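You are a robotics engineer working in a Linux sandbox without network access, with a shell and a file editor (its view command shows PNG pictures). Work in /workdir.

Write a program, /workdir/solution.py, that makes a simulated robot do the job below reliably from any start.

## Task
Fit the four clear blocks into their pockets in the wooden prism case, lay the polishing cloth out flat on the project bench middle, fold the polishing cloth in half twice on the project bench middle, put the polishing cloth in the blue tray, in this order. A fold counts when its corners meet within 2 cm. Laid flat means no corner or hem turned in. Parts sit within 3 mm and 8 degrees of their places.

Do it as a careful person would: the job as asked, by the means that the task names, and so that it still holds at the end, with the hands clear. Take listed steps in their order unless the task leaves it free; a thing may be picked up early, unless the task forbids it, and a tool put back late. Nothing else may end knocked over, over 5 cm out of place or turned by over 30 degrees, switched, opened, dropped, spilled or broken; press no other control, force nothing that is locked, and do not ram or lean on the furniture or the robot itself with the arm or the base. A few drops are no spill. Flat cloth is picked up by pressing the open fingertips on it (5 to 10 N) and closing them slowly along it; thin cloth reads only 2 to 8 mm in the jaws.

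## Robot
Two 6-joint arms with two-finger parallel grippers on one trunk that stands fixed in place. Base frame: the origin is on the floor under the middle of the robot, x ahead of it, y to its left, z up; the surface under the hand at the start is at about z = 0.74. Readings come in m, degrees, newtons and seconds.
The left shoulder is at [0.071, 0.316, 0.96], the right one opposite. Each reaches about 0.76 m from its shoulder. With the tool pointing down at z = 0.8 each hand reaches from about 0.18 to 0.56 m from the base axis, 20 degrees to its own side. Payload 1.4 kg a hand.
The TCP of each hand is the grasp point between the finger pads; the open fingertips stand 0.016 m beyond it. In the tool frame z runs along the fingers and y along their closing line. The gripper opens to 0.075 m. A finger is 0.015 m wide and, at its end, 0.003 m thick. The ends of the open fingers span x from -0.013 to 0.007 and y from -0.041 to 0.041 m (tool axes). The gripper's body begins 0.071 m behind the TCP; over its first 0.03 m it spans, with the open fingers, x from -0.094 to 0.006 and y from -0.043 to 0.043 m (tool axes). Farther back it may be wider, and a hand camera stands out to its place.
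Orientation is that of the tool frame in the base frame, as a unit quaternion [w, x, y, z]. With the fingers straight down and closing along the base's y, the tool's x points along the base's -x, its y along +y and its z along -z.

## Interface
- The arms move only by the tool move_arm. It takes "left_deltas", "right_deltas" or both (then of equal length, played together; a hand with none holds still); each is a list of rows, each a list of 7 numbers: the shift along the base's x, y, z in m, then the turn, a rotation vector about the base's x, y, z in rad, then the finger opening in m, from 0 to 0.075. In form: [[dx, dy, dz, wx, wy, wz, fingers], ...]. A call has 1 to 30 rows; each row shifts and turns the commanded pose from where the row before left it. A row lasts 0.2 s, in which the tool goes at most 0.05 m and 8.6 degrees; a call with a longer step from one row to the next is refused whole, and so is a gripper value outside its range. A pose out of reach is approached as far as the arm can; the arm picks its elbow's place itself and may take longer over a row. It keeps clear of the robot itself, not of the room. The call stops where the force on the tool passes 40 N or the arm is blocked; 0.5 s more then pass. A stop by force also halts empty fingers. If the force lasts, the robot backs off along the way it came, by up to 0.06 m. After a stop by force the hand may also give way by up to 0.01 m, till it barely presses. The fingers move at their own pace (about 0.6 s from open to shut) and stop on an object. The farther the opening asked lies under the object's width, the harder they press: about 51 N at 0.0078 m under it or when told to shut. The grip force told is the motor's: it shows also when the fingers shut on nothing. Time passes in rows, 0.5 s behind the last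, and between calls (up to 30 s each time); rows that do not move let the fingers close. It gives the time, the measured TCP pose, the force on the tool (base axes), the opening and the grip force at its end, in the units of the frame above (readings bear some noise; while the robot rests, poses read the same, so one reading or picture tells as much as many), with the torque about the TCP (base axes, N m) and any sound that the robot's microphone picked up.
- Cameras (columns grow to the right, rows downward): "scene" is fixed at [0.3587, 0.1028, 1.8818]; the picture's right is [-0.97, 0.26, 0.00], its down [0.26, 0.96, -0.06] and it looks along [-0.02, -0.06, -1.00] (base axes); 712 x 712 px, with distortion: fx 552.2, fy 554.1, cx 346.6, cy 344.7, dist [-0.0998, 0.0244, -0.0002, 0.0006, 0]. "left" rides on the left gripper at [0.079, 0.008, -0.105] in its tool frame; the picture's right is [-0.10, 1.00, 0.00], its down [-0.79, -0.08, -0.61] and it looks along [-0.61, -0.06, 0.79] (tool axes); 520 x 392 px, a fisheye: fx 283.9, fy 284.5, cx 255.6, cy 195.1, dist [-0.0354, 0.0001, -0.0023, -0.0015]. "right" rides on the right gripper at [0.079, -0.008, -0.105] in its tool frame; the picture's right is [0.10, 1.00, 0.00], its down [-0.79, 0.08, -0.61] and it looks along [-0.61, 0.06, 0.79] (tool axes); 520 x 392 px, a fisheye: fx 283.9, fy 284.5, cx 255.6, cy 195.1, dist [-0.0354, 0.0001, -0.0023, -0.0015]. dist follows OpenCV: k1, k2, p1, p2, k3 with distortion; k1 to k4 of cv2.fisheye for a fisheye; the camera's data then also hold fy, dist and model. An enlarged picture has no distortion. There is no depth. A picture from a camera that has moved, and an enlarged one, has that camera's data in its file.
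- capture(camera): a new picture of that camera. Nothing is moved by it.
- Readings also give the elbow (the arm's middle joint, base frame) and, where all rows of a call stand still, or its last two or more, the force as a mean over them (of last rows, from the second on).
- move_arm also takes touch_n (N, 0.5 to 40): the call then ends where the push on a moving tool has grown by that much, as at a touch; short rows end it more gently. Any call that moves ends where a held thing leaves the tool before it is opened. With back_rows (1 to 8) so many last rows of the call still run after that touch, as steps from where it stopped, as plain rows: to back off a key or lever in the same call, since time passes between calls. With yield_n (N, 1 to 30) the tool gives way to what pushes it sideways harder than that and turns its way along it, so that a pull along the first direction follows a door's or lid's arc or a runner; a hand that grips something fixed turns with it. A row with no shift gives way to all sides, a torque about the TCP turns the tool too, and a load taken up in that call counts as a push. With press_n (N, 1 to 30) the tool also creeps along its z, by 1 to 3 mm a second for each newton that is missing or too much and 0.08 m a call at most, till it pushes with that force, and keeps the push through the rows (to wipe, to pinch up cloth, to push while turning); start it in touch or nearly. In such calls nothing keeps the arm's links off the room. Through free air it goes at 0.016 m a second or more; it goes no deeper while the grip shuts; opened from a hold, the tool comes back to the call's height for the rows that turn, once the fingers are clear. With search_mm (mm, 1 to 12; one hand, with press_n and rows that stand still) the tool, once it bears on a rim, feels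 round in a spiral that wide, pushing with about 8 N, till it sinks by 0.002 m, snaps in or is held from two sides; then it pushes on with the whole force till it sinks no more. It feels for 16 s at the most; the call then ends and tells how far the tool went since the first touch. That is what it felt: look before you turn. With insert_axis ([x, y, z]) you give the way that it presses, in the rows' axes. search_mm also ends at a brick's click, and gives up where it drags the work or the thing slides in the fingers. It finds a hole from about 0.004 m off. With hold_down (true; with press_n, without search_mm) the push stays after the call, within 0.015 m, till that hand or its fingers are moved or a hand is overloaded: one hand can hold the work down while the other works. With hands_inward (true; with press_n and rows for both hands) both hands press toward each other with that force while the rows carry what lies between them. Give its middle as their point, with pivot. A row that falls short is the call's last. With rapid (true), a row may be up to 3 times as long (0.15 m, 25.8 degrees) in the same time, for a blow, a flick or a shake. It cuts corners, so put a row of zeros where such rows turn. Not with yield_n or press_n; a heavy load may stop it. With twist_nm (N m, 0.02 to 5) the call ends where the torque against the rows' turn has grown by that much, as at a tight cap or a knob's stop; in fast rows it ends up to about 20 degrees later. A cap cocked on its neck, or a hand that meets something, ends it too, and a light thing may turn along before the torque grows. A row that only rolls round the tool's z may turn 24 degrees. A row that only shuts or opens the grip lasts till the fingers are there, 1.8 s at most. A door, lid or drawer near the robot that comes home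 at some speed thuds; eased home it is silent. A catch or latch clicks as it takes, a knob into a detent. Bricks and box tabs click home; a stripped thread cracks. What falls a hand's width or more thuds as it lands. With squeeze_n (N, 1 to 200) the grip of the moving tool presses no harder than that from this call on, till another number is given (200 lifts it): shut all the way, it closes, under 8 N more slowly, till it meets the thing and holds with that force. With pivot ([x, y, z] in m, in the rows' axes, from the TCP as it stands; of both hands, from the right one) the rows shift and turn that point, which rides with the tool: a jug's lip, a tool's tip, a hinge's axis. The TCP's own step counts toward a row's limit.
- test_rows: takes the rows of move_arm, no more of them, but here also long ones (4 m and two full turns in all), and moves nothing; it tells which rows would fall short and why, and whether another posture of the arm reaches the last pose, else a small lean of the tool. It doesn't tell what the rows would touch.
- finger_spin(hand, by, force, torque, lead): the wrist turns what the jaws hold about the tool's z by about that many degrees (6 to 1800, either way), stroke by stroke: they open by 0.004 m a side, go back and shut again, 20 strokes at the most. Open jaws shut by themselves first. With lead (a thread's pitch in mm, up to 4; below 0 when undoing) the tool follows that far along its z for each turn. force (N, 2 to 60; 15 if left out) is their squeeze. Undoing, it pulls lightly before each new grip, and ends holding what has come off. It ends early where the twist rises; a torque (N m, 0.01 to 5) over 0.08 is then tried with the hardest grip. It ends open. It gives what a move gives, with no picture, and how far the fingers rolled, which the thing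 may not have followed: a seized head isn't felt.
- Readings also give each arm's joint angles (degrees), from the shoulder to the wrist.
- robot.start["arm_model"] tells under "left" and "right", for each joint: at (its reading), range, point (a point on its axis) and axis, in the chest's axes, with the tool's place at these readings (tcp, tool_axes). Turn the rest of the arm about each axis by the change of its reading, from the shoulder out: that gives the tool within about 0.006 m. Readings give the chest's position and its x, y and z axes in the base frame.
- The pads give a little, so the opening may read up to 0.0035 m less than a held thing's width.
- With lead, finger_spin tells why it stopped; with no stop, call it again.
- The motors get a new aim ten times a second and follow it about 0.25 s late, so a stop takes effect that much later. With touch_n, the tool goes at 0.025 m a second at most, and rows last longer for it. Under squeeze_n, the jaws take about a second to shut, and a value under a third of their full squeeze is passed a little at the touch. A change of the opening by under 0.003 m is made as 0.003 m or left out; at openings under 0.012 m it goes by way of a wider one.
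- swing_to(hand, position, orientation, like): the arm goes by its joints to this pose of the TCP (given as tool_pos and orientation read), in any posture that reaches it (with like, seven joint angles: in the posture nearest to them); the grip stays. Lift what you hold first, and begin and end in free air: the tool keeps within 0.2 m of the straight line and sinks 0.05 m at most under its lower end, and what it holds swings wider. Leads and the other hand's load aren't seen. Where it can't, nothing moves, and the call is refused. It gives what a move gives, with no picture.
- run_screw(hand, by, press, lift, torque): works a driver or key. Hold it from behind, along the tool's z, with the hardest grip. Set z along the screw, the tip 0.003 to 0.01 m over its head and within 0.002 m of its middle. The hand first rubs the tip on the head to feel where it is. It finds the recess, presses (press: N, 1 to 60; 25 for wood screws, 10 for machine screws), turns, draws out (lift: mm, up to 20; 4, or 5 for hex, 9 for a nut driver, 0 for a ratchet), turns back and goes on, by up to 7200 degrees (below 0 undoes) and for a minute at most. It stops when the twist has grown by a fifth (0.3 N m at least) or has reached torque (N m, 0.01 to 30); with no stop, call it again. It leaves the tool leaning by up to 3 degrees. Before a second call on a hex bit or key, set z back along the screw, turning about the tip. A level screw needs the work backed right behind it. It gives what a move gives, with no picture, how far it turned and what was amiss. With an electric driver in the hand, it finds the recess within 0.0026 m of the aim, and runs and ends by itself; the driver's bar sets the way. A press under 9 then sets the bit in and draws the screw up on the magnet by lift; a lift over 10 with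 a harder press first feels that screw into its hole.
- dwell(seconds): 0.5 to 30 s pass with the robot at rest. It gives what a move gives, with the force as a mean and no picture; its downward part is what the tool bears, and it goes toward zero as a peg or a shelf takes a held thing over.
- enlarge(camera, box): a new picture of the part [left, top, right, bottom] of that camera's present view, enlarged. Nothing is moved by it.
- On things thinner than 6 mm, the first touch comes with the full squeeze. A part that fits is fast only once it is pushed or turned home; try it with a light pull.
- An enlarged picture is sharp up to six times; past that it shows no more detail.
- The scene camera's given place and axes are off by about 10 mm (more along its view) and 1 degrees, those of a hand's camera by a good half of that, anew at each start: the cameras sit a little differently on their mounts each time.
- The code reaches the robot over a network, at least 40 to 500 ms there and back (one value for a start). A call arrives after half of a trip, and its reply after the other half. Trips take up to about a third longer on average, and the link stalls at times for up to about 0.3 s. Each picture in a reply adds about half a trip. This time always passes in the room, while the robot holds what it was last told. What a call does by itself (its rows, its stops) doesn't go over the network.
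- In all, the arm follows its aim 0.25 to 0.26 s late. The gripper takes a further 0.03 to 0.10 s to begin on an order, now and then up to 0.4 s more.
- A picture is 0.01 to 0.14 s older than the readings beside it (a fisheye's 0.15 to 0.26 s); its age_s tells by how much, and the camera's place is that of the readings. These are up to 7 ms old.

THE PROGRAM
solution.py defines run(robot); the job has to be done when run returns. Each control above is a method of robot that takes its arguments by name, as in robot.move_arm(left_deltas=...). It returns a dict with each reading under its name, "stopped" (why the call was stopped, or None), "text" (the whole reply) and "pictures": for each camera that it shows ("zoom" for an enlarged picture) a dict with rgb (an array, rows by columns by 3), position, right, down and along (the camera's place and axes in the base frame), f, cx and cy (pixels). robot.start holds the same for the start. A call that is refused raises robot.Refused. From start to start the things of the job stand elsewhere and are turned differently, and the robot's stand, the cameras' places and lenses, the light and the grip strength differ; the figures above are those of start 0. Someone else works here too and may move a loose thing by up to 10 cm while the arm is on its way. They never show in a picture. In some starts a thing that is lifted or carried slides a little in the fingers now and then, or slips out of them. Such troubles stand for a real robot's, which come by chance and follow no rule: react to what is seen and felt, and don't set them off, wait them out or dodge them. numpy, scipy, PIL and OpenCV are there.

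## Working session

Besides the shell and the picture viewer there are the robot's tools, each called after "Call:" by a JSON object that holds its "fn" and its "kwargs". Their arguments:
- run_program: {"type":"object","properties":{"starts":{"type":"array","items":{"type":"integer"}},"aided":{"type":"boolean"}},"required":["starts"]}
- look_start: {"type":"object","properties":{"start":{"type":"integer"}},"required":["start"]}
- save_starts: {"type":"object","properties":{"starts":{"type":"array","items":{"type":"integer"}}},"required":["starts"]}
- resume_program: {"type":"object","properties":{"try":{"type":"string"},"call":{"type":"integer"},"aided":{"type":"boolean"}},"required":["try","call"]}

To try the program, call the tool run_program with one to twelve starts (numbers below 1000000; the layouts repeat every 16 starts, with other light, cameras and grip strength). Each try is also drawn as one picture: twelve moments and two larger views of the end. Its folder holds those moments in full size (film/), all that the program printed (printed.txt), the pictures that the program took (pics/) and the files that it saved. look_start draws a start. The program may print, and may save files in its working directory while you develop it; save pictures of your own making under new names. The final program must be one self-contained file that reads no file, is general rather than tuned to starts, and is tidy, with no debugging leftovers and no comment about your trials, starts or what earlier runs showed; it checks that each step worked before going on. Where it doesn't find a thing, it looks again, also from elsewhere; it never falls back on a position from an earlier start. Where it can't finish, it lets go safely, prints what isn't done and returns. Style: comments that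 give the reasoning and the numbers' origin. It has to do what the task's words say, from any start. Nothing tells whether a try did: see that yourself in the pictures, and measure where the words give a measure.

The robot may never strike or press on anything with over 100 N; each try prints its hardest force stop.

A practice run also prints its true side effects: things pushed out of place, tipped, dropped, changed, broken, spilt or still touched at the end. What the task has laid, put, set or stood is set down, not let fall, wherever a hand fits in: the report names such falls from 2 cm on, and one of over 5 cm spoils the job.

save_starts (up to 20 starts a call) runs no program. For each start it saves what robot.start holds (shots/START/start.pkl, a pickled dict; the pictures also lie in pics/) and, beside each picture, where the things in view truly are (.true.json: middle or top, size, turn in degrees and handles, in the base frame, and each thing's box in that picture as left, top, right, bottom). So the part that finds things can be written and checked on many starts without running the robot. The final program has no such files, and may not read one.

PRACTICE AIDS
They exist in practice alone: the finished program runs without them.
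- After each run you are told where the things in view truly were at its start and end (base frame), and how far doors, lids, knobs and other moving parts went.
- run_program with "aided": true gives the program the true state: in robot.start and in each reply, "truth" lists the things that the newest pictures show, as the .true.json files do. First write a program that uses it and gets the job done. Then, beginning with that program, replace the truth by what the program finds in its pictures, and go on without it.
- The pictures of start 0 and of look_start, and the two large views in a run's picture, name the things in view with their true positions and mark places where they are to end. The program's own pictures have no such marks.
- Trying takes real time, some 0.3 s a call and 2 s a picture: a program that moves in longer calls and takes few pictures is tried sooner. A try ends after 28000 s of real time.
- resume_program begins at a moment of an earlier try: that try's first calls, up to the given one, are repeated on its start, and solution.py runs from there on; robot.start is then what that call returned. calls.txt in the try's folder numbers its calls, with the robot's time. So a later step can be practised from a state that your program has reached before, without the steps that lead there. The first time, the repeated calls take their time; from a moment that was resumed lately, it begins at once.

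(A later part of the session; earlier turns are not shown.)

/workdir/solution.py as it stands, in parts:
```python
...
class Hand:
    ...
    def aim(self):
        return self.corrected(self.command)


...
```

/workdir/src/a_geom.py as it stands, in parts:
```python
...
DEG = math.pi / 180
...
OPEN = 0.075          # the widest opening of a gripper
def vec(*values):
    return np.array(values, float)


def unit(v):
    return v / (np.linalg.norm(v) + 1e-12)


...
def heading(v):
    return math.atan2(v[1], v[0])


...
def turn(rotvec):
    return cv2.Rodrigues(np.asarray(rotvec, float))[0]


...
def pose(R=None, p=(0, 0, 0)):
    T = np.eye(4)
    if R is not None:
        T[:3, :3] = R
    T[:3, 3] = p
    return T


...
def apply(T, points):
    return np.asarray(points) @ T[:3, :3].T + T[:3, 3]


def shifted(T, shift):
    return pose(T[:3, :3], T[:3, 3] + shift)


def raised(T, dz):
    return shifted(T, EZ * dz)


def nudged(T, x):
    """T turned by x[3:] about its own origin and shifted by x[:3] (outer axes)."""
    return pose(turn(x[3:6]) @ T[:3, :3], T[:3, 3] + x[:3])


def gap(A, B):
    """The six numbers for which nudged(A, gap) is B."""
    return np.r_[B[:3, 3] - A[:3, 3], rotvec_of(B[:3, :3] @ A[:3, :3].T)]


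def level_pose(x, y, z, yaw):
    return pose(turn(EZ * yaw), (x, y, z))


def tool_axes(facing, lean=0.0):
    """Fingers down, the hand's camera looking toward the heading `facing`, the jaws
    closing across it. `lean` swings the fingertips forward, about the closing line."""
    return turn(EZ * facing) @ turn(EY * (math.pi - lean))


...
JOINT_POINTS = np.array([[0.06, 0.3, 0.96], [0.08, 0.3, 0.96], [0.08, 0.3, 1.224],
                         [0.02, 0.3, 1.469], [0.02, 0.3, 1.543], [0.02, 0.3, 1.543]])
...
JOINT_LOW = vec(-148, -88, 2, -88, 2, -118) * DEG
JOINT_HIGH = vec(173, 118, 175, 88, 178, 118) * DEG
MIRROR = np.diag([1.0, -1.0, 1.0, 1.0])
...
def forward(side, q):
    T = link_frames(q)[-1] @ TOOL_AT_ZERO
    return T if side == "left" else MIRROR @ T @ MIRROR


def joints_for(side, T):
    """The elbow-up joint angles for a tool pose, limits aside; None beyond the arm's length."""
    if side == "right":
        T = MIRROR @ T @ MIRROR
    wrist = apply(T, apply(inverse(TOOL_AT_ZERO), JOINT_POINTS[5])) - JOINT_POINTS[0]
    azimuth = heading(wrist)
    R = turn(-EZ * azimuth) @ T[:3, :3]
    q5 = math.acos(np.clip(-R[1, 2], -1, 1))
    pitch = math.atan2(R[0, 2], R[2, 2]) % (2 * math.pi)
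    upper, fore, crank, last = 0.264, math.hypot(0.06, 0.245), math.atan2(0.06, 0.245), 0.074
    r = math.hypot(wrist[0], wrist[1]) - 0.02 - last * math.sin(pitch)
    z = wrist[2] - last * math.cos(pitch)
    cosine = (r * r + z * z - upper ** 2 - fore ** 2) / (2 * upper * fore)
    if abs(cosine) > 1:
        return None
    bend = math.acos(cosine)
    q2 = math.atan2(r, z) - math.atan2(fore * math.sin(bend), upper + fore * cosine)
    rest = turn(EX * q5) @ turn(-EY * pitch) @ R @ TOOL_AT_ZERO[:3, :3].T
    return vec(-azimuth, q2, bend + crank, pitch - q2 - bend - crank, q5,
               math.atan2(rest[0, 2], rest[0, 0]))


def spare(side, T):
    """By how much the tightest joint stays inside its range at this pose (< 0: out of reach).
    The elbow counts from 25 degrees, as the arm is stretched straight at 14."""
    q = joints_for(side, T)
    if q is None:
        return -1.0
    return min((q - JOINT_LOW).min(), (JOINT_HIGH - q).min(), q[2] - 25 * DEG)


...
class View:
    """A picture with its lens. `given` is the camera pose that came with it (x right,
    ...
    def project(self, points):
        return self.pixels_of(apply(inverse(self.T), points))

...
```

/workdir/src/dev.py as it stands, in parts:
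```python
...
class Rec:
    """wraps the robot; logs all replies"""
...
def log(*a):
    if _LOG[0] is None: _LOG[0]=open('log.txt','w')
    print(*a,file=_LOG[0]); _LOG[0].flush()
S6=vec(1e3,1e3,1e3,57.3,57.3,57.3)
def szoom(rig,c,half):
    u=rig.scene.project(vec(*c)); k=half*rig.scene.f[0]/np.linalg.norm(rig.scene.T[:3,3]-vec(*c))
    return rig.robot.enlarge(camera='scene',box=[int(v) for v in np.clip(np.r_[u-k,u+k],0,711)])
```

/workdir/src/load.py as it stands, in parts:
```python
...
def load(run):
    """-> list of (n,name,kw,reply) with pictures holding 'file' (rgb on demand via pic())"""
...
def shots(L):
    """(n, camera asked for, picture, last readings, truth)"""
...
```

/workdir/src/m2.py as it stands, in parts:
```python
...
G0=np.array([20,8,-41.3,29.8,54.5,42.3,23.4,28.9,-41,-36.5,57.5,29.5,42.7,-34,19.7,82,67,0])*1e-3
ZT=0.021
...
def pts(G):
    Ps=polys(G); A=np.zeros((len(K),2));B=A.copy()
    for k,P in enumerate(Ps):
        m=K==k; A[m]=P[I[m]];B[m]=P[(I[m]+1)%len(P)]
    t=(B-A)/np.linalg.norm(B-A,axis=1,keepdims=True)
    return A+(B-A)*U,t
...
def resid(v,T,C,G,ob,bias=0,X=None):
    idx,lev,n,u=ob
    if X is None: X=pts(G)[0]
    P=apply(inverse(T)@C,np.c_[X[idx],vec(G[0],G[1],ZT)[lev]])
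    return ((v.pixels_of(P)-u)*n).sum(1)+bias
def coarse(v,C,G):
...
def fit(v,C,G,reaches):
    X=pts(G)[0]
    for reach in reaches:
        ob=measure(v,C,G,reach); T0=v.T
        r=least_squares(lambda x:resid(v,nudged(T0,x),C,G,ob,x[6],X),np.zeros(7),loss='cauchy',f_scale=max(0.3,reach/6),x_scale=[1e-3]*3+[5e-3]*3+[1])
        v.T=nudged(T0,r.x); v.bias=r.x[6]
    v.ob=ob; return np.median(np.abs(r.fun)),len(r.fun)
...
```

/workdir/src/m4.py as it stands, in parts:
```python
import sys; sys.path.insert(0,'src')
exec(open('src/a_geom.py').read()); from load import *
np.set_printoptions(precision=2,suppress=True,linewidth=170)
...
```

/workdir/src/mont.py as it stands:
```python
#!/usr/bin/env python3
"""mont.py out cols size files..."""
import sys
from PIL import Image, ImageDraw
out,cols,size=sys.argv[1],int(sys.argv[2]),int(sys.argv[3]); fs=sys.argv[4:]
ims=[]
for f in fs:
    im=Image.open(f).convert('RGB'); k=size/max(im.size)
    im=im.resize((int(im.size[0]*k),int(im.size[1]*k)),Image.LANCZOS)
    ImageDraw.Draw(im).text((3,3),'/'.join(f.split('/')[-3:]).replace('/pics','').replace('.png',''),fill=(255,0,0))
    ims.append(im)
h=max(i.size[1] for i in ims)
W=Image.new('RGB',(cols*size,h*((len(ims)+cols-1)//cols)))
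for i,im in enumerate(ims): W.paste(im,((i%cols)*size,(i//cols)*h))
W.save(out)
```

```bash
cd /workdir; python3 - <<'EOF'
s=open('src/a_geom.py').read()
s=s.replace('''    """The elbow-up joint angles for a tool pose, limits aside; None beyond the arm's length."""''','''    """The elbow-up joint angles for a tool pose, limits aside; too far off, the arm is straight."""''')
s=s.replace('''    cosine = (r * r + z * z - upper ** 2 - fore ** 2) / (2 * upper * fore)
    if abs(cosine) > 1:
        return None
''','''    cosine = np.clip((r * r + z * z - upper ** 2 - fore ** 2) / (2 * upper * fore), -1, 1)
''')
s=s.replace('''    if q is None:
        return -1.0
''','')
open('src/a_geom.py','w').write(s)
EOF
cat > src/b_motion.py <<'EOF'


# ---------------------------------------------------------------------------
# Moving the arms
# ---------------------------------------------------------------------------

class Trouble(Exception):
    """A step that cannot be finished."""


# Where the camera sits on the left tool, from the robot's description.
CAMERA_AXES = np.array([[-0.0975, 0.9952, 0.0], [-0.7869, -0.0771, -0.6122], [-0.6093, -0.0597, 0.7907]])
CAMERA_MOUNT = pose(Rotation.from_matrix(CAMERA_AXES.T).as_matrix(), (0.0793, 0.0077, -0.1046))
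# Measured on this kind of arm, joint by joint: friction leaves the motor this far short of its
# command, and the gears' play leaves the link this far short of the motor.
STICKING = vec(0.2, 0.84, 0.63, 0.42, 0.42, 0.38) * DEG
GEAR_PLAY = vec(0.145, 0.055, 0.0, 0.0, 0.07, 0.03) * DEG
LAG = STICKING + GEAR_PLAY


class Hand:
    """One arm. `at` is where its tool truly is, `aim` where it was last sent. Each joint's command
    runs ahead of the aim by `lead`, in the way that the joint moves, to make up for its lag."""

    def __init__(self, side, reply):
        self.side = side
        self.sign = 1 if side == "left" else -1
        self.shoulder = JOINT_POINTS[0] * vec(1, self.sign, 1)
        self.mount = CAMERA_MOUNT if side == "left" else MIRROR @ CAMERA_MOUNT @ np.diag([-1.0, 1, 1, 1])
        self.drawn_mount = self.mount
        self.offsets = np.zeros(6)
        self.gear_side = np.zeros(6)
        self.lead = np.zeros(6)
        self.motors = None
        self.grip = OPEN
        self.read(reply)
        self.command = self.aim = self.reading

    def read(self, reply):
        w, x, y, z = reply[self.side + "_orientation"]
        self.reading = pose(Rotation.from_quat([x, y, z, w]).as_matrix(), reply[self.side + "_tool_pos"])
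        self.opening = reply[self.side + "_opening"]
        self.force = np.array(reply.get(self.side + "_mean force", reply[self.side + "_force"]), float)
        motors = joints_for(self.side, self.reading)
        if self.motors is not None:
            self.gear_side = np.clip(self.gear_side + (motors - self.motors) / (0.13 * DEG), -1, 1)
        self.motors = motors

    @property
    def links(self):
        """The joint angles, but for the offsets that calibration finds."""
        return self.motors - GEAR_PLAY * self.gear_side

    @property
    def at(self):
        return forward(self.side, self.links + self.offsets)

    def reaches(self, *poses, margin=2 * DEG):
        return all(spare(self.side, T) >= margin for T in poses)

    def next_command(self, T):
        """Takes T as the new aim. A joint's lead changes sides within about 0.15 degrees of travel."""
        q = joints_for(self.side, T)
        travel = q - joints_for(self.side, self.aim)
        limit = np.maximum(LAG, np.abs(self.lead) - np.abs(travel) / 4)
        self.lead = np.clip(self.lead + travel * LAG / (0.075 * DEG), -limit, limit)
        self.aim = T
        return forward(self.side, np.clip(q - self.offsets + self.lead, JOINT_LOW, JOINT_HIGH))

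    def trim_lead(self):
        """Sets the leads so that the joints that are still off their aim move onto it."""
        error = joints_for(self.side, self.aim) - self.links - self.offsets
        way = np.sign(error)
        wanted = way * np.maximum(0.85 * LAG, way * (self.lead + 0.85 * error))
        self.lead = np.where(np.abs(error) > vec(0.025, 0.03, 0.04, 0.07, 0.07, 0.12) * DEG, wanted, self.lead)


def between(A, B, share):
    return nudged(A, gap(A, B) * share)


def rows_needed(A, B, speed):
    """Rows last 0.2 s and may hold 0.05 m and 8.6 degrees; some of that is left for the lead."""
    step = gap(A, B)
    return max(1, math.ceil(max(np.linalg.norm(step[:3]) / min(0.2 * speed, 0.04),
                                np.linalg.norm(step[3:]) / (7 * DEG)) - 1e-6))


def line(A, B, speed=0.2, rows=None):
    rows = rows or rows_needed(A, B, speed)
    return [between(A, B, (i + 1) / rows) for i in range(rows)]


def sweep(side, A, B, speed=0.2):
    """A way from A to B that turns the wrist as the joints allow. The TCP goes straight where
    that is in reach, else along the joints' own arc, but never lower than the straight line."""
    qa, qb = joints_for(side, A), joints_for(side, B)
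    rows = max(rows_needed(A, B, speed), math.ceil(abs(qb[5] - qa[5]) / (15 * DEG)))
    while True:
        shares = np.arange(1, rows + 1) / rows
        arc = [forward(side, qa + (qb - qa) * s) for s in shares]
        way = [pose(T[:3, :3], A[:3, 3] + (B[:3, 3] - A[:3, 3]) * s) for T, s in zip(arc, shares)]
        if min(spare(side, T) for T in way) < min(DEG, spare(side, A), spare(side, B)) - 1e-6:
            way = [raised(T, max(0, S[2, 3] - T[2, 3])) for T, S in zip(arc, way)]
        if all(rows_needed(P, Q, speed) == 1 for P, Q in zip([A] + way, way)) or rows > 150:
            return way
        rows += 1


def eased(start, way):
    """The way with its last row drawn out over three, so that the arm does not swing past."""
    before = way[-2] if len(way) > 1 else start
    return way[:-1] + [between(before, way[-1], share) for share in (0.62, 0.9, 1.0)]


class Rig:
    """The robot, moved and seen in true base coordinates as far as they are known."""

    def __init__(self, robot):
        self.robot = robot
        self.left, self.right = Hand("left", robot.start), Hand("right", robot.start)
        self.hands = (self.left, self.right)
        self.scene = View(robot.start["pictures"]["scene"])

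    def note(self, reply):
        for hand in self.hands:
            hand.read(reply)
        return reply

    def play(self, ways, grips=None, **options):
        """Moves hands through lists of true poses, one a row. `grips` gives a hand one opening,
        or one for each row. Returns why the move was stopped, or None."""
        count = max(len(way) for way in ways.values())
        grips = {hand: np.clip(np.broadcast_to((grips or {}).get(hand, hand.grip), count), 0, OPEN) for hand in ways}
        done = 0
        while done < count:
            deltas = {hand.side + "_deltas": [] for hand in ways}
            for i in range(done, done + math.ceil((count - done) / math.ceil((count - done) / 30))):
                for hand, way in ways.items():
                    step = gap(hand.command, hand.next_command(way[min(i, len(way) - 1)]))
                    step /= max(1, np.linalg.norm(step[:3]) / 0.0495, np.linalg.norm(step[3:]) / (8.5 * DEG))
                    hand.command, hand.grip = nudged(hand.command, step), float(grips[hand][i])
                    deltas[hand.side + "_deltas"].append([float(v) for v in step] + [hand.grip])
                done = i + 1
            reply = self.note(self.robot.move_arm(**deltas, **options))
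            if reply["stopped"]:
                for hand in ways:
                    hand.command, hand.aim, hand.lead = hand.reading, hand.at, np.zeros(6)
                return reply["stopped"]
        return None

    def move(self, hand, *poses, speed=0.2, grip=None, **options):
        """Straight moves through the poses."""
        way = []
        for T in poses:
            way += line(way[-1] if way else hand.aim, T, speed)
        return self.play({hand: eased(hand.aim, way)}, None if grip is None else {hand: grip}, **options)

    def settle(self, *hands, within=0.001, tries=3):
        """Works off what friction has left of the last move."""
        for _ in range(tries):
            errors = {hand: gap(hand.at, hand.aim) for hand in hands}
            off = [hand for hand, e in errors.items()
                   if np.linalg.norm(e[:3]) > within or np.linalg.norm(e[3:]) > within * 12]
            if not off:
                return
            for hand in off:
                hand.trim_lead()
            self.play({hand: [hand.aim] * 2 for hand in off})

    def set_grip(self, hand, opening, rows=1, **options):
        return self.play({hand: [hand.aim] * rows}, {hand: np.linspace(hand.grip, opening, rows + 1)[1:]}, **options)
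EOF
cat > src/e3.py <<'EOF'
def run(robot):
    robot=Rec(robot); rig=Rig(robot); L,R=rig.hands; rng=np.random.default_rng(2)
    def st(tag,h=L):
        log(robot.n,tag,'err',(gap(h.aim,h.at)*S6).round(1),'dq',((h.links-joints_for(h.side,h.aim))/DEG).round(2),'lead',(h.lead/LAG).round(1))
    case=np.array(robot.truth['wooden prism case']['centre']); tray=np.array(robot.truth['blue tray']['centre'])
    rig.play({R:sweep('right',R.aim,pose(tool_axes(-0.9),(0.17,-0.5,0.95))),L:sweep('left',L.aim,pose(tool_axes(-0.5),(0.25,0.2,0.95)))})
    szoom(rig,case,0.12); szoom(rig,tray,0.19)
    def poses(h,c,d0,d1,N):
        az=heading(c-h.shoulder); Ts=[]
        while len(Ts)<N:
            Rm=turn(rng.normal(0,0.1,3))@tool_axes(az+rng.uniform(-1.8,1.8),rng.uniform(-0.4,0.4))
            d=Rm@unit(vec(-0.61+rng.uniform(0.25,0.35),rng.uniform(-.1,.1),0.79+0.15))
            p=c-d*rng.uniform(d0,d1)-Rm@h.mount[:3,3]; T=pose(Rm,p)
            if h.reaches(T,margin=4*DEG) and p[2]>0.80 and apply(T,vec(-0.07,0,-0.25))[1]<c[1]+0.12 and apply(T,h.mount[:3,3])[0]>0.17: Ts.append(T)
        Ts.sort(key=lambda T:joints_for(h.side,T)[5]+rng.normal(0,0.3)); return Ts
    for T in poses(R,tray,0.3,0.4,12):
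        rig.play({R:eased(R.aim,sweep('right',R.aim,T))}); st('R',R); robot.capture(camera='right')
    for T in poses(L,case,0.17,0.24,8):
        rig.play({L:eased(L.aim,sweep('left',L.aim,T))}); st('L')
        for i in range(3): rig.settle(L,within=0.0003,tries=1); st(' settle')
        v=View(robot.capture(camera='left')['pictures']['left']); u=v.project(case)
        robot.enlarge(camera='left',box=[int(x) for x in np.clip(np.r_[u-100,u+100],0,[519,391,519,391])])
    for i in range(8):
        rig.move(L,shifted(L.aim,rng.normal(0,0.001,3))); st('small')
        for i in range(2): rig.settle(L,within=0.0003,tries=1); st(' settle')
EOF
cat src/a_geom.py src/b_motion.py src/dev.py src/e3.py > solution.py; python3 -c "import solution"
```

```text
(no output)
```

Call:
{"fn": "run_program", "kwargs": {"starts": [1,5,10], "aided": true}}

```text
start 1: the program ran to its end; ended at 128 s after 99 calls; force stops 0; side effects: none; picture: runs/005_start1/film.png
truly, at the start (base frame, m): wooden prism case middle [0.455, 0.56, 0.75], turned -88.0 degrees; triangular prism middle [0.246, 0.497, 0.765], turned -73.0 degrees; half-round block middle [0.185, 0.591, 0.759], turned 32.0 degrees; oblong block middle [0.307, 0.492, 0.765], turned -101.0 degrees; round block middle [0.308, 0.582, 0.765], turned -93.0 degrees; polishing cloth middle [0.346, 0.164, 0.765], its own corners [[0.335, 0.28, 0.741], [0.378, 0.201, 0.741], [0.335, 0.019, 0.741], [0.312, 0.217, 0.777]], 17% lying open; project bench middle top [0.39, 0.208, 0.74], turned -90.0 degrees; cloth tray top [0.323, -0.115, 0.744], turned -101.0 degrees; blue tray middle [0.323, -0.115, 0.752], turned -101.0 degrees; prism board middle [0.271, 0.538, 0.746], turned -93.0 degrees
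truly, at the end (base frame, m): wooden prism case middle [0.455, 0.56, 0.75], turned -88.0 degrees; triangular prism middle [0.246, 0.497, 0.765], turned -73.0 degrees; half-round block middle [0.185, 0.591, 0.759], turned 32.0 degrees; oblong block middle [0.307, 0.492, 0.765], turned -101.0 degrees; round block middle [0.308, 0.582, 0.765], turned -93.0 degrees; polishing cloth middle [0.346, 0.164, 0.765], its own corners [[0.335, 0.28, 0.741], [0.378, 0.201, 0.741], [0.335, 0.019, 0.741], [0.312, 0.217, 0.777]], 17% lying open; project bench middle top [0.39, 0.208, 0.74], turned -90.0 degrees; cloth tray top [0.323, -0.115, 0.744], turned -101.0 degrees; blue tray middle [0.323, -0.115, 0.752], turned -101.0 degrees; prism board middle [0.271, 0.538, 0.746], turned -93.0 degrees; blue t-shirt middle [0.689, 0.686, 0.775], its own corners (two of the hem, then the upper outer ends) [[0.608, 0.69, 0.742], [0.684, 0.708, 0.741], [0.705, 0.587, 0.741], [0.628, 0.759, 0.743]], the middle of its top edge [0.781, 0.633, 0.742], 17% lying open; rag tub middle [0.668, -0.253, 0.775], turned -96.0 degrees

start 5: the program ran to its end; ended at 119 s after 99 calls; force stops 0; side effects: none; picture: runs/005_start5/film.png
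truly, at the start (base frame, m): wooden prism case middle [0.569, 0.393, 0.75], turned -80.0 degrees; triangular prism middle [0.347, 0.398, 0.765], turned -70.0 degrees; half-round block middle [0.286, 0.491, 0.761], turned 172.0 degrees; oblong block middle [0.436, 0.389, 0.765], turned -114.0 degrees; round block middle [0.377, 0.498, 0.765], turned 6.0 degrees; polishing cloth middle [0.446, 0.064, 0.765], its own corners [[0.435, 0.18, 0.741], [0.478, 0.1, 0.741], [0.422, -0.05, 0.749], [0.41, 0.113, 0.775]], 16% lying open; project bench middle top [0.49, 0.108, 0.74], turned -90.0 degrees; cloth tray top [0.425, -0.159, 0.744], turned -96.0 degrees; prism board middle [0.37, 0.44, 0.746], turned -90.0 degrees; blue tray middle [0.425, -0.159, 0.752], turned -96.0 degrees
truly, at the end (base frame, m): wooden prism case middle [0.569, 0.393, 0.75], turned -80.0 degrees; triangular prism middle [0.347, 0.398, 0.765], turned -70.0 degrees; half-round block middle [0.286, 0.491, 0.761], turned 172.0 degrees; oblong block middle [0.436, 0.389, 0.765], turned -114.0 degrees; polishing cloth middle [0.446, 0.064, 0.765], its own corners [[0.435, 0.18, 0.741], [0.478, 0.1, 0.741], [0.422, -0.05, 0.749], [0.41, 0.113, 0.775]], 16% lying open; project bench middle top [0.49, 0.108, 0.74], turned -90.0 degrees; cloth tray top [0.425, -0.159, 0.744], turned -96.0 degrees; blue tray middle [0.425, -0.159, 0.752], turned -96.0 degrees; prism board middle [0.37, 0.44, 0.746], turned -90.0 degrees; blue t-shirt middle [0.788, 0.586, 0.775], its own corners (two of the hem, then the upper outer ends) [[0.708, 0.591, 0.742], [0.784, 0.609, 0.741], [0.805, 0.488, 0.741], [0.728, 0.659, 0.743]], the middle of its top edge [0.881, 0.533, 0.742], 17% lying open; rag tub middle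 [0.763, -0.33, 0.775], turned -112.0 degrees

start 10: the program ran to its end; ended at 103 s after 99 calls; force stops 0; side effects: none; picture: runs/005_start10/film.png
truly, at the start (base frame, m): wooden prism case middle [0.568, 0.445, 0.75], turned -100.0 degrees; triangular prism middle [0.346, 0.395, 0.765], turned -70.0 degrees; half-round block middle [0.263, 0.474, 0.754], turned -98.0 degrees; oblong block middle [0.439, 0.54, 0.762], turned -99.0 degrees; round block middle [0.36, 0.483, 0.765], turned 114.0 degrees; polishing cloth middle [0.446, 0.065, 0.765], its own corners [[0.435, 0.18, 0.741], [0.478, 0.101, 0.741], [0.422, -0.059, 0.752], [0.41, 0.115, 0.773]], 16% lying open; project bench middle top [0.49, 0.108, 0.74], turned -90.0 degrees; cloth tray top [0.417, -0.199, 0.744], turned -93.0 degrees; prism board middle [0.369, 0.438, 0.746], turned -90.0 degrees; blue tray middle [0.417, -0.199, 0.752], turned -93.0 degrees
truly, at the end (base frame, m): wooden prism case middle [0.568, 0.445, 0.75], turned -100.0 degrees; triangular prism middle [0.346, 0.395, 0.765], turned -70.0 degrees; half-round block middle [0.263, 0.474, 0.754], turned -98.0 degrees; oblong block middle [0.439, 0.54, 0.762], turned -99.0 degrees; round block middle [0.36, 0.483, 0.765], turned 114.0 degrees; polishing cloth middle [0.446, 0.065, 0.765], its own corners [[0.435, 0.18, 0.741], [0.478, 0.101, 0.741], [0.422, -0.059, 0.752], [0.41, 0.115, 0.773]], 16% lying open; project bench middle top [0.49, 0.108, 0.74], turned -90.0 degrees; cloth tray top [0.417, -0.199, 0.744], turned -93.0 degrees; blue tray middle [0.417, -0.199, 0.752], turned -93.0 degrees; prism board middle [0.369, 0.438, 0.746], turned -90.0 degrees; blue t-shirt middle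 [0.789, 0.586, 0.775], its own corners (two of the hem, then the upper outer ends) [[0.708, 0.59, 0.742], [0.784, 0.608, 0.741], [0.805, 0.487, 0.741], [0.728, 0.659, 0.743]], the middle of its top edge [0.881, 0.533, 0.742], 17% lying open; rag tub middle [0.791, -0.353, 0.775], turned -108.0 degrees
```

```bash
cd /workdir; r=runs/005_start5; cat $r/log.txt | sed 's/  */ /g' | cut -c1-150 | sed -n '8,24p;45,62p'; fs=($r/pics/*right.png); zs=($r/pics/*zoom.png); src/mont.py v/a.png 3 520 ${zs[1]} ${fs[1]} ${fs[6]} ${fs[11]} ${zs[3]} ${zs[7]}
```

```text
18 R err [-0.8 0.2 -1.4 0. 0.4 -0.1] dq [-0.01 0.19 0.11 0.06 -0.13 0.13] lead [-1. 1. -1. 1. -1. 1.]
20 R err [-2.2 0.7 -0.2 -0.1 0.2 -0.3] dq [ 0.27 -0.03 0.1 0.28 0. 0.53] lead [ 1. -1. 1. 1. 1. 1.]
22 R err [-1.4 0.9 -1.7 -0.1 0.3 0.2] dq [ 0.21 0.1 0.26 0. 0.03 -0.01] lead [-1. 1. -1. 1. -1. 1.]
24 R err [-0.3 -0.1 -0.7 0. -0.1 -0.2] dq [-0.01 -0.22 0.43 -0.33 0.02 0.21] lead [-1. -1. 1. -1. -1. 1.]
26 R err [-0.5 -0.7 -1.5 0.3 0.1 -0.1] dq [-0.21 -0.17 0.62 -0.46 -0.32 -0.06] lead [ 1. 1. -1. -1. 1. 1.]
28 L err [ 0.5 -0.5 -0.3 0. 0.3 -0.2] dq [ 0.09 0.51 -0.89 0.71 0.07 -0.15] lead [-1. 1. -1. 1. -1. -1.]
29 settle err [-1.3 -0.3 -4.2 0. 0.3 0.2] dq [ 0.03 0.21 0.58 -0.57 0.07 0.25] lead [-1.2 -0.8 0.8 -0.8 -1.1 0.8]
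30 settle err [-0.4 -0.2 -1.7 0. 0.1 0.2] dq [ 0.03 0.11 0.2 -0.26 0.06 0.29] lead [-1.3 -1.1 -0.8 0.8 -1.2 -0.8]
31 settle err [ 0.3 0.1 0.9 0.1 -0.2 -0.2] dq [ 0. -0.24 0.26 -0.23 0.02 -0.16] lead [-1.4 -1.2 -1.1 1.4 -1.2 -1.4]
34 L err [ 3.7 2.2 1.7 0.2 -0.8 0.3] dq [-0.16 0.1 -0.5 -0.45 0.12 0.14] lead [ 0.3 -1. -0.9 -1. 1. 1. ]
35 settle err [-2.1 -0.3 -1. -0. 0.4 0.1] dq [ 0.01 -0.1 0.39 0.1 0.03 0.1 ] lead [ 0.8 -1.1 0.8 0.8 -0.8 -0.8]
36 settle err [ 0.8 -0.4 -0. -0.1 -0.2 0. ] dq [ 0.01 0.03 -0.06 -0.12 -0.13 0.07] lead [ 0.8 0.8 -0.8 -0.8 -0.8 -0.8]
37 settle err [-2.9 -0.5 -2.8 -0.1 0.5 -0.1] dq [ 0.02 -0.06 0.72 -0.1 -0.01 -0.07] lead [ 0.8 -0.8 0.8 0.8 0.8 -0.8]
40 L err [-1.9 0.5 -2.5 0.1 0.5 0.2] dq [-0.03 0.3 0.05 0.22 0. 0.13] lead [ 1. 1. 1. 1. 1. -1.]
41 settle err [ 1.3 -0.1 -2. -0. -0.1 -0.2] dq [ 0. 0.23 -0. -0.46 0. -0.26] lead [ 1.1 -0.8 -0.8 -0.8 1. -1.3]
42 settle err [ 1.1 -0.4 0.1 -0. -0.2 -0.2] dq [ 0.04 -0.04 0.05 -0.3 0.04 -0.12] lead [ 1.1 -1.1 -0.8 0.8 1. 0.8]
43 settle err [-0.1 0.3 0.2 0. 0. 0.1] dq [-0.03 0.03 -0.1 0.11 0.02 0.08] lead [-0.8 0.8 -0.9 1.5 1. 1.1]
76 small err [-0.2 1. 1.5 0.1 -0. -0. ] dq [-0.1 -0.01 -0.35 0.3 0.06 -0.12] lead [ 1. 1. -1. 1. 0.8 1. ]
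77 settle err [-0.8 0.9 -2.1 0. 0.1 0. ] dq [-0.11 -0.27 1.01 -0.68 0.06 -0.07] lead [ 1.2 1. 0.8 -0.8 0.8 1. ]
78 settle err [-1.5 0.4 -2.6 0. 0.4 0. ] dq [-0.06 -0.03 0.64 -0.28 0.12 -0.03] lead [ 1.5 1.3 -0.8 0.8 0.8 1. ]
79 small err [ 0.4 -0.6 -0.4 0.1 0.2 0. ] dq [ 0.13 0.44 -0.8 0.47 0.14 0.16] lead [ 1.4 -1.1 1. -1. 0.7 1. ]
80 settle err [-0.4 -0.9 -2.6 -0.1 0.1 -0.2] dq [ 0.07 -0.14 0.89 -0.67 -0.04 -0.14] lead [-0.8 -1.5 2.1 -1.9 -0.8 -0.8]
81 settle err [ 0. -1. 1.8 -0.1 0. -0.1] dq [ 0.07 0.06 -0.5 0.5 -0.12 -0.02] lead [-1. 0.8 -0.8 0.8 -0.8 0.8]
82 small err [ 0.9 -0.5 0.4 -0.2 0.1 -0.1] dq [ 0.05 0.87 -1.78 1.05 -0.12 -0.03] lead [-0.8 -1. 1. -1. -0.9 1. ]
83 settle err [-1.8 -0.8 0.1 -0.1 0.2 -0. ] dq [ 0.02 -0.62 1.22 -0.38 -0. 0.02] lead [-0.9 -1.8 3.4 -3.1 0.8 1. ]
84 settle err [0.4 0.8 2.6 0.1 0. 0.1] dq [-0.05 0.4 -1.4 1.01 0.07 0.02] lead [-0.9 0.8 -0.8 0.8 0.8 1. ]
85 small err [-0.9 0.8 -4.2 -0. 0.5 0.2] dq [-0.08 0.63 -0.28 0.1 0.11 0.1 ] lead [-0.5 -1. 1. -1. 0.8 1. ]
86 settle err [-0.4 0.2 1.1 0.1 -0.2 0.2] dq [-0.04 -0.65 1.02 -0.55 -0.01 0.14] lead [ 0.8 -1.6 1.4 -1.2 -0.8 1. ]
87 settle err [-1.1 -0.4 0.8 -0.1 0. -0. ] dq [-0.04 -0.5 0.83 -0.27 -0.12 -0.06] lead [ 1. 0.8 -0.8 0.8 -0.8 -0.8]
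88 small err [-1.3 1. -0.2 -0.3 0.1 -0. ] dq [-0.24 0.04 0.03 0.17 -0.25 -0.27] lead [ 1. 1. -1. 1. -1. 1.]
89 settle err [ 1.3 -0.2 1.5 0.3 -0.3 -0.1] dq [ 0.12 -0.21 0.01 -0.18 0.15 0.06] lead [ 1.6 -0.8 -1. -0.8 0.8 1.6]
90 settle err [ 0.4 -0.5 2. 0.1 0. 0.3] dq [ 0.09 -0.09 -0.29 0.35 0.06 0.39] lead [-0.8 0.8 -1. 0.8 -0.8 1.6]
91 small err [-0.8 -0.6 -1.3 -0.3 0.4 0.4] dq [-0.02 0.27 -0.18 0.32 -0.19 0.4 ] lead [ 0.9 -1. 1. -1. -1. 1.5]
92 settle err [-1.2 -0.7 -2.7 -0.1 -0.1 -0.3] dq [-0.01 -0.72 2.06 -1.42 -0.13 -0.29] lead [ 0.9 -1.3 1.2 -1.7 0.8 -0.8]
93 settle err [ 1.1 1. 2.8 0.3 -0.3 0.1] dq [-0.02 -0.08 -0.53 0.28 0.17 0.06] lead [ 0.9 0.8 -1.5 1.2 1.1 0.8]
```

View /workdir/v/a.png

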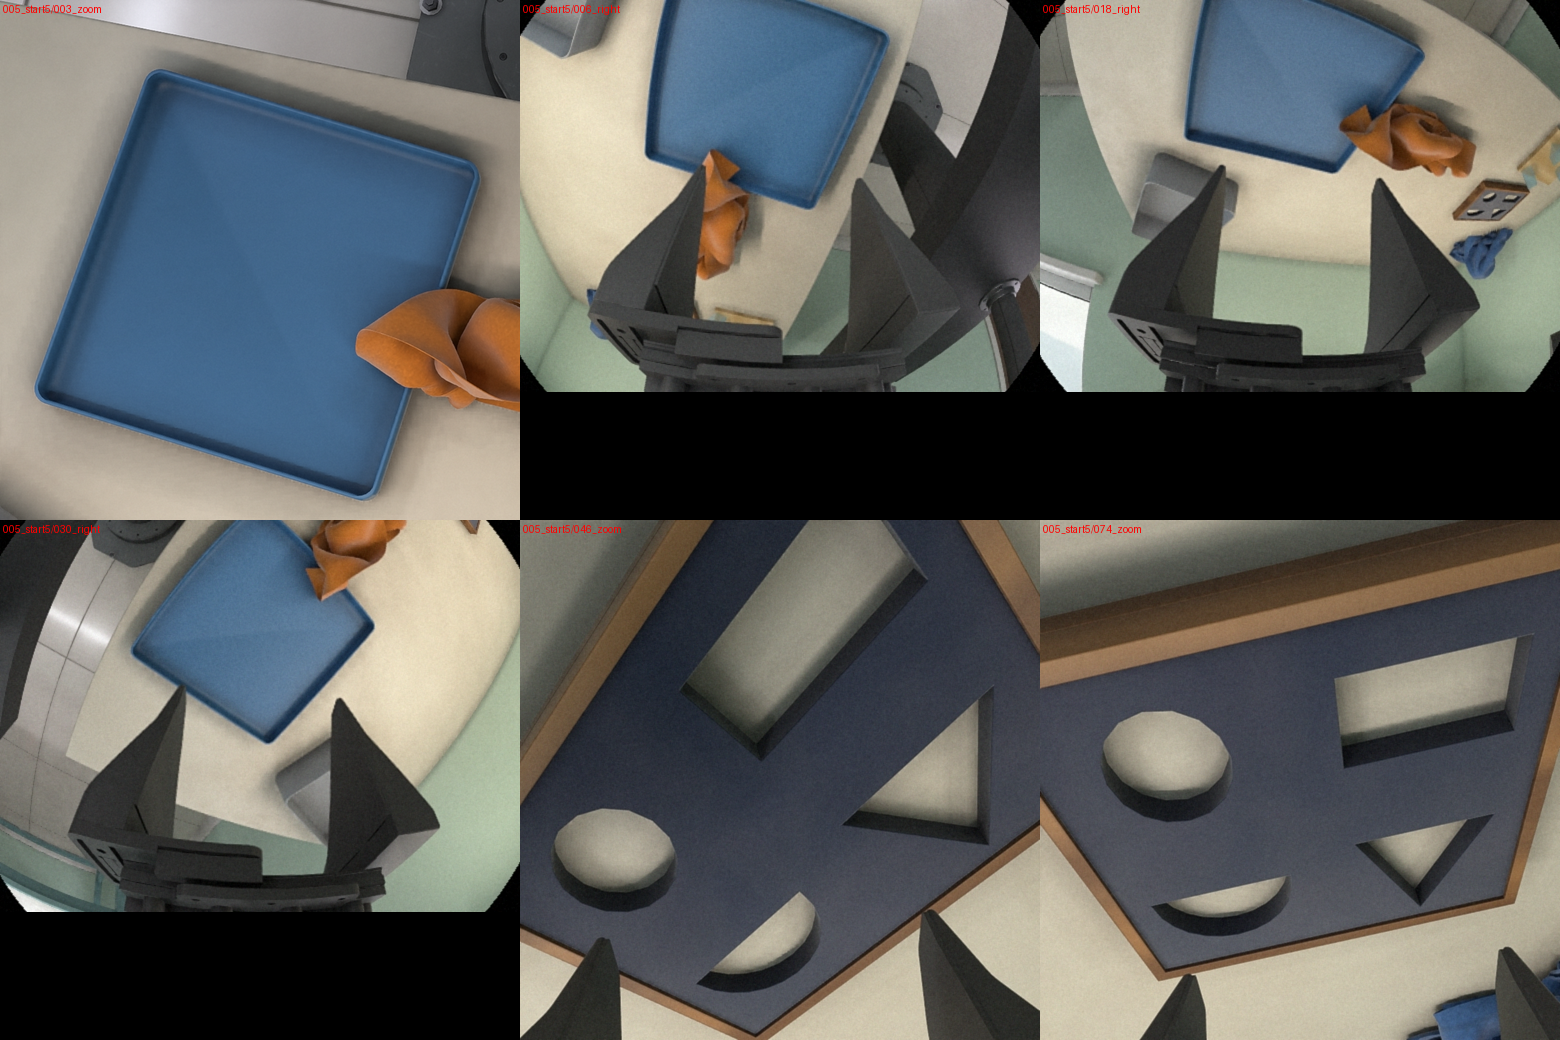

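```bash
cd /workdir; cat > src/m6.py <<'EOF'
import sys; sys.path.insert(0,'src')
exec(open('src/a_geom.py').read()); from load import *
np.set_printoptions(precision=2,suppress=True,linewidth=170)
def rd(r,side):
    q=r[side+'_orientation']; return pose(Rotation.from_quat(q[1:]+q[:1]).as_matrix(), r[side+'_tool_pos'])
from PIL import ImageDraw
W=Image.new('RGB',(1800,900),'white'); d=ImageDraw.Draw(W)
for k,run in enumerate(['runs/005_start1','runs/005_start5','runs/005_start10']):
    L=load(run); cmd=rd(L[0][3],'left'); last=None; E=[]; 
    for n,name,kw,r in L:
        if name=='move_arm' and 'left_deltas' in kw:
            for dd in kw['left_deltas']: cmd=nudged(cmd,np.array(dd[:6]))
            qc=joints_for('left',cmd); qm=np.radians(np.array(r['left_joint angles'])[[0,1,3,4,5,6]])
            E.append(np.r_[gap(forward('left',qm),rd(r,'left'))*vec(1e3,1e3,1e3,57.3,57.3,57.3)])
            if last is not None:
              for j in range(6):
                x=np.clip((qm-last)[j]/DEG,-1.4,1.4); y=(qc-qm)[j]/DEG
                px,py=150+300*j+x*100,150+300*k-y*90; d.ellipse([px-2,py-2,px+2,py+2],fill='red' if len(kw['left_deltas'])>3 else 'blue')
            last=qm
    print(np.mean(E,0),np.std(E,0))
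    for j in range(6):
        d.line([300*j,150+300*k,300*j+300,150+300*k],fill='gray'); d.line([150+300*j,300*k,150+300*j,300*k+300],fill='gray'); d.rectangle([300*j,300*k,300*j+300,300*k+300],outline='black')
        for y in(-1,-.5,.5,1): d.line([300*j+145,150+300*k-90*y,300*j+155,150+300*k-90*y],fill='black')
W.save('v/a.png')
EOF
python3 src/m6.py
```

```text
[-0.06 -0.06 -0.02 -0.01  0.01  0.01] [0.25 0.27 0.29 0.06 0.06 0.07]
[ 0.04 -0.07  0.   -0.01 -0.01 -0.  ] [0.23 0.29 0.29 0.05 0.06 0.05]
[-0.01 -0.05 -0.08 -0.01  0.01 -0.01] [0.2  0.28 0.29 0.06 0.06 0.06]
```

View /workdir/v/a.png

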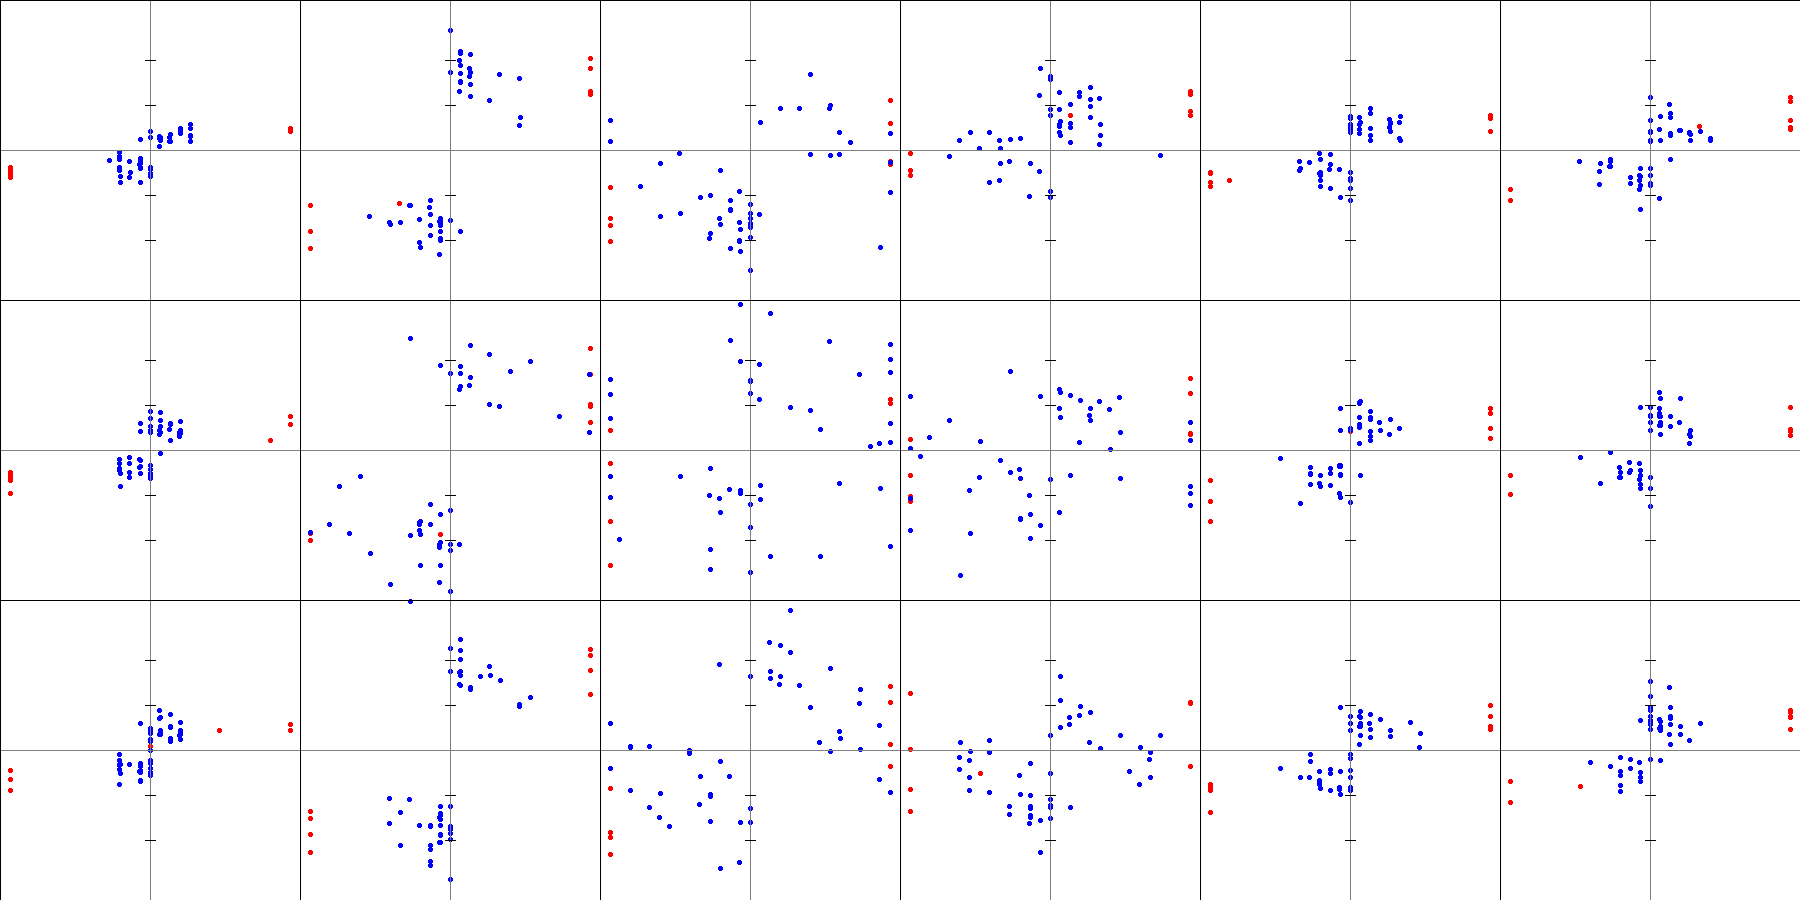

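```bash
cd /workdir; cat > src/m7.py <<'EOF'
src=open('src/m2.py').read().split("if __name__")[0]; exec(src)
V=[]
for run in ['runs/005_start1','runs/005_start5','runs/005_start10']:
    prev=None
    for n,c,p,r,tr in shots(load(run)):
        if c!='left': continue
        t=tr['wooden prism case']; C=level_pose(*t['centre'][:2],0.74,t['yaw']*DEG)
        v=View(pic(p)); v.F=v.rgb.astype(np.float32); v.L=255*(v.F/255)**2.2; v.C=C
        if v.model: v.T,mx=coarse(v,C,G0); fit(v,C,G0,[10,6,3,2]); prev=v; continue
        v.T=prev.T; v.e=fit(v,C,G0,[8,5,3]); V.append(v)
G=G0.copy(); good=[v for v in V if v.e[0]<1 and v.e[1]>120]; print(len(good),len(V))
for it in range(6):
    H=0;b=0
    for v in good:
        f=lambda x:resid(v,nudged(v.T,x[:6]),v.C,G+x[7:],v.ob,v.bias+x[6])
        r0=f(np.zeros(7+len(G))); J=np.array([(f(np.eye(7+len(G))[i]*1e-6)-r0)/1e-6 for i in range(7+len(G))]).T
        w=1/np.sqrt(1+(r0/0.4)**2); J*=w[:,None]; r0=r0*w
        Q,_=np.linalg.qr(J[:,:7]); Jg=J[:,7:]-Q@(Q.T@J[:,7:]); rg=r0-Q@(Q.T@r0)
        H=H+Jg.T@Jg; b=b+Jg.T@rg
    G=G-np.linalg.solve(H+np.eye(len(G))*1e3,b)
    es=[fit(v,v.C,G,[3]) for v in good]
    print(np.mean(es,0),np.mean([v.bias for v in good]))
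print(dict(zip(names,(G*1e3).round(2).tolist())))
ims=[]
for v in good[8:12:3]:
    im=cv2.resize(v.rgb,None,fx=1.75,fy=1.75,interpolation=cv2.INTER_CUBIC); im=(255*(im/255.)**0.6).astype(np.uint8)
    X=pts(G)[0]
    for z,col,ks in((G[0],(255,0,0),K<5),(G[1],(0,255,0),K<4),(ZT,(255,255,0),K>=4)):
        for u in v.project(apply(v.C,np.c_[X,np.full(len(X),z)][ks])): cv2.circle(im,tuple(np.round(((u+.5)*1.75-.5)*16).astype(int)),16,col,-1,cv2.LINE_AA,4)
    ims.append(im)
Image.fromarray(np.hstack(ims)).save('v/a.png')
EOF
python3 src/m7.py
```

```text
22 24
[  0.317  266.7273] -0.11540551479458329
[  0.2525 273.8182] 0.22209293221380033
[  0.2208 274.6364] 0.309431541460563
[  0.1861 274.4545] 0.2990847340185495
[  0.1653 277.1818] 0.2665017925906325
[  0.1621 274.2727] 0.2848446622341074
{'zfoam': 20.89, 'zfloor': 8.29, 'tx': -42.01, 'ty': 29.45, 'ts': 56.89, 'hx': 41.9, 'hy': 21.94, 'hr': 29.59, 'ox': -41.76, 'oy': -36.49, 'ol': 58.72, 'ow': 30.68, 'rx': 41.91, 'ry': -34.4, 'rr': 20.13, 'ix': 82.2, 'iy': 67.19, 'hc': 1.34}
```

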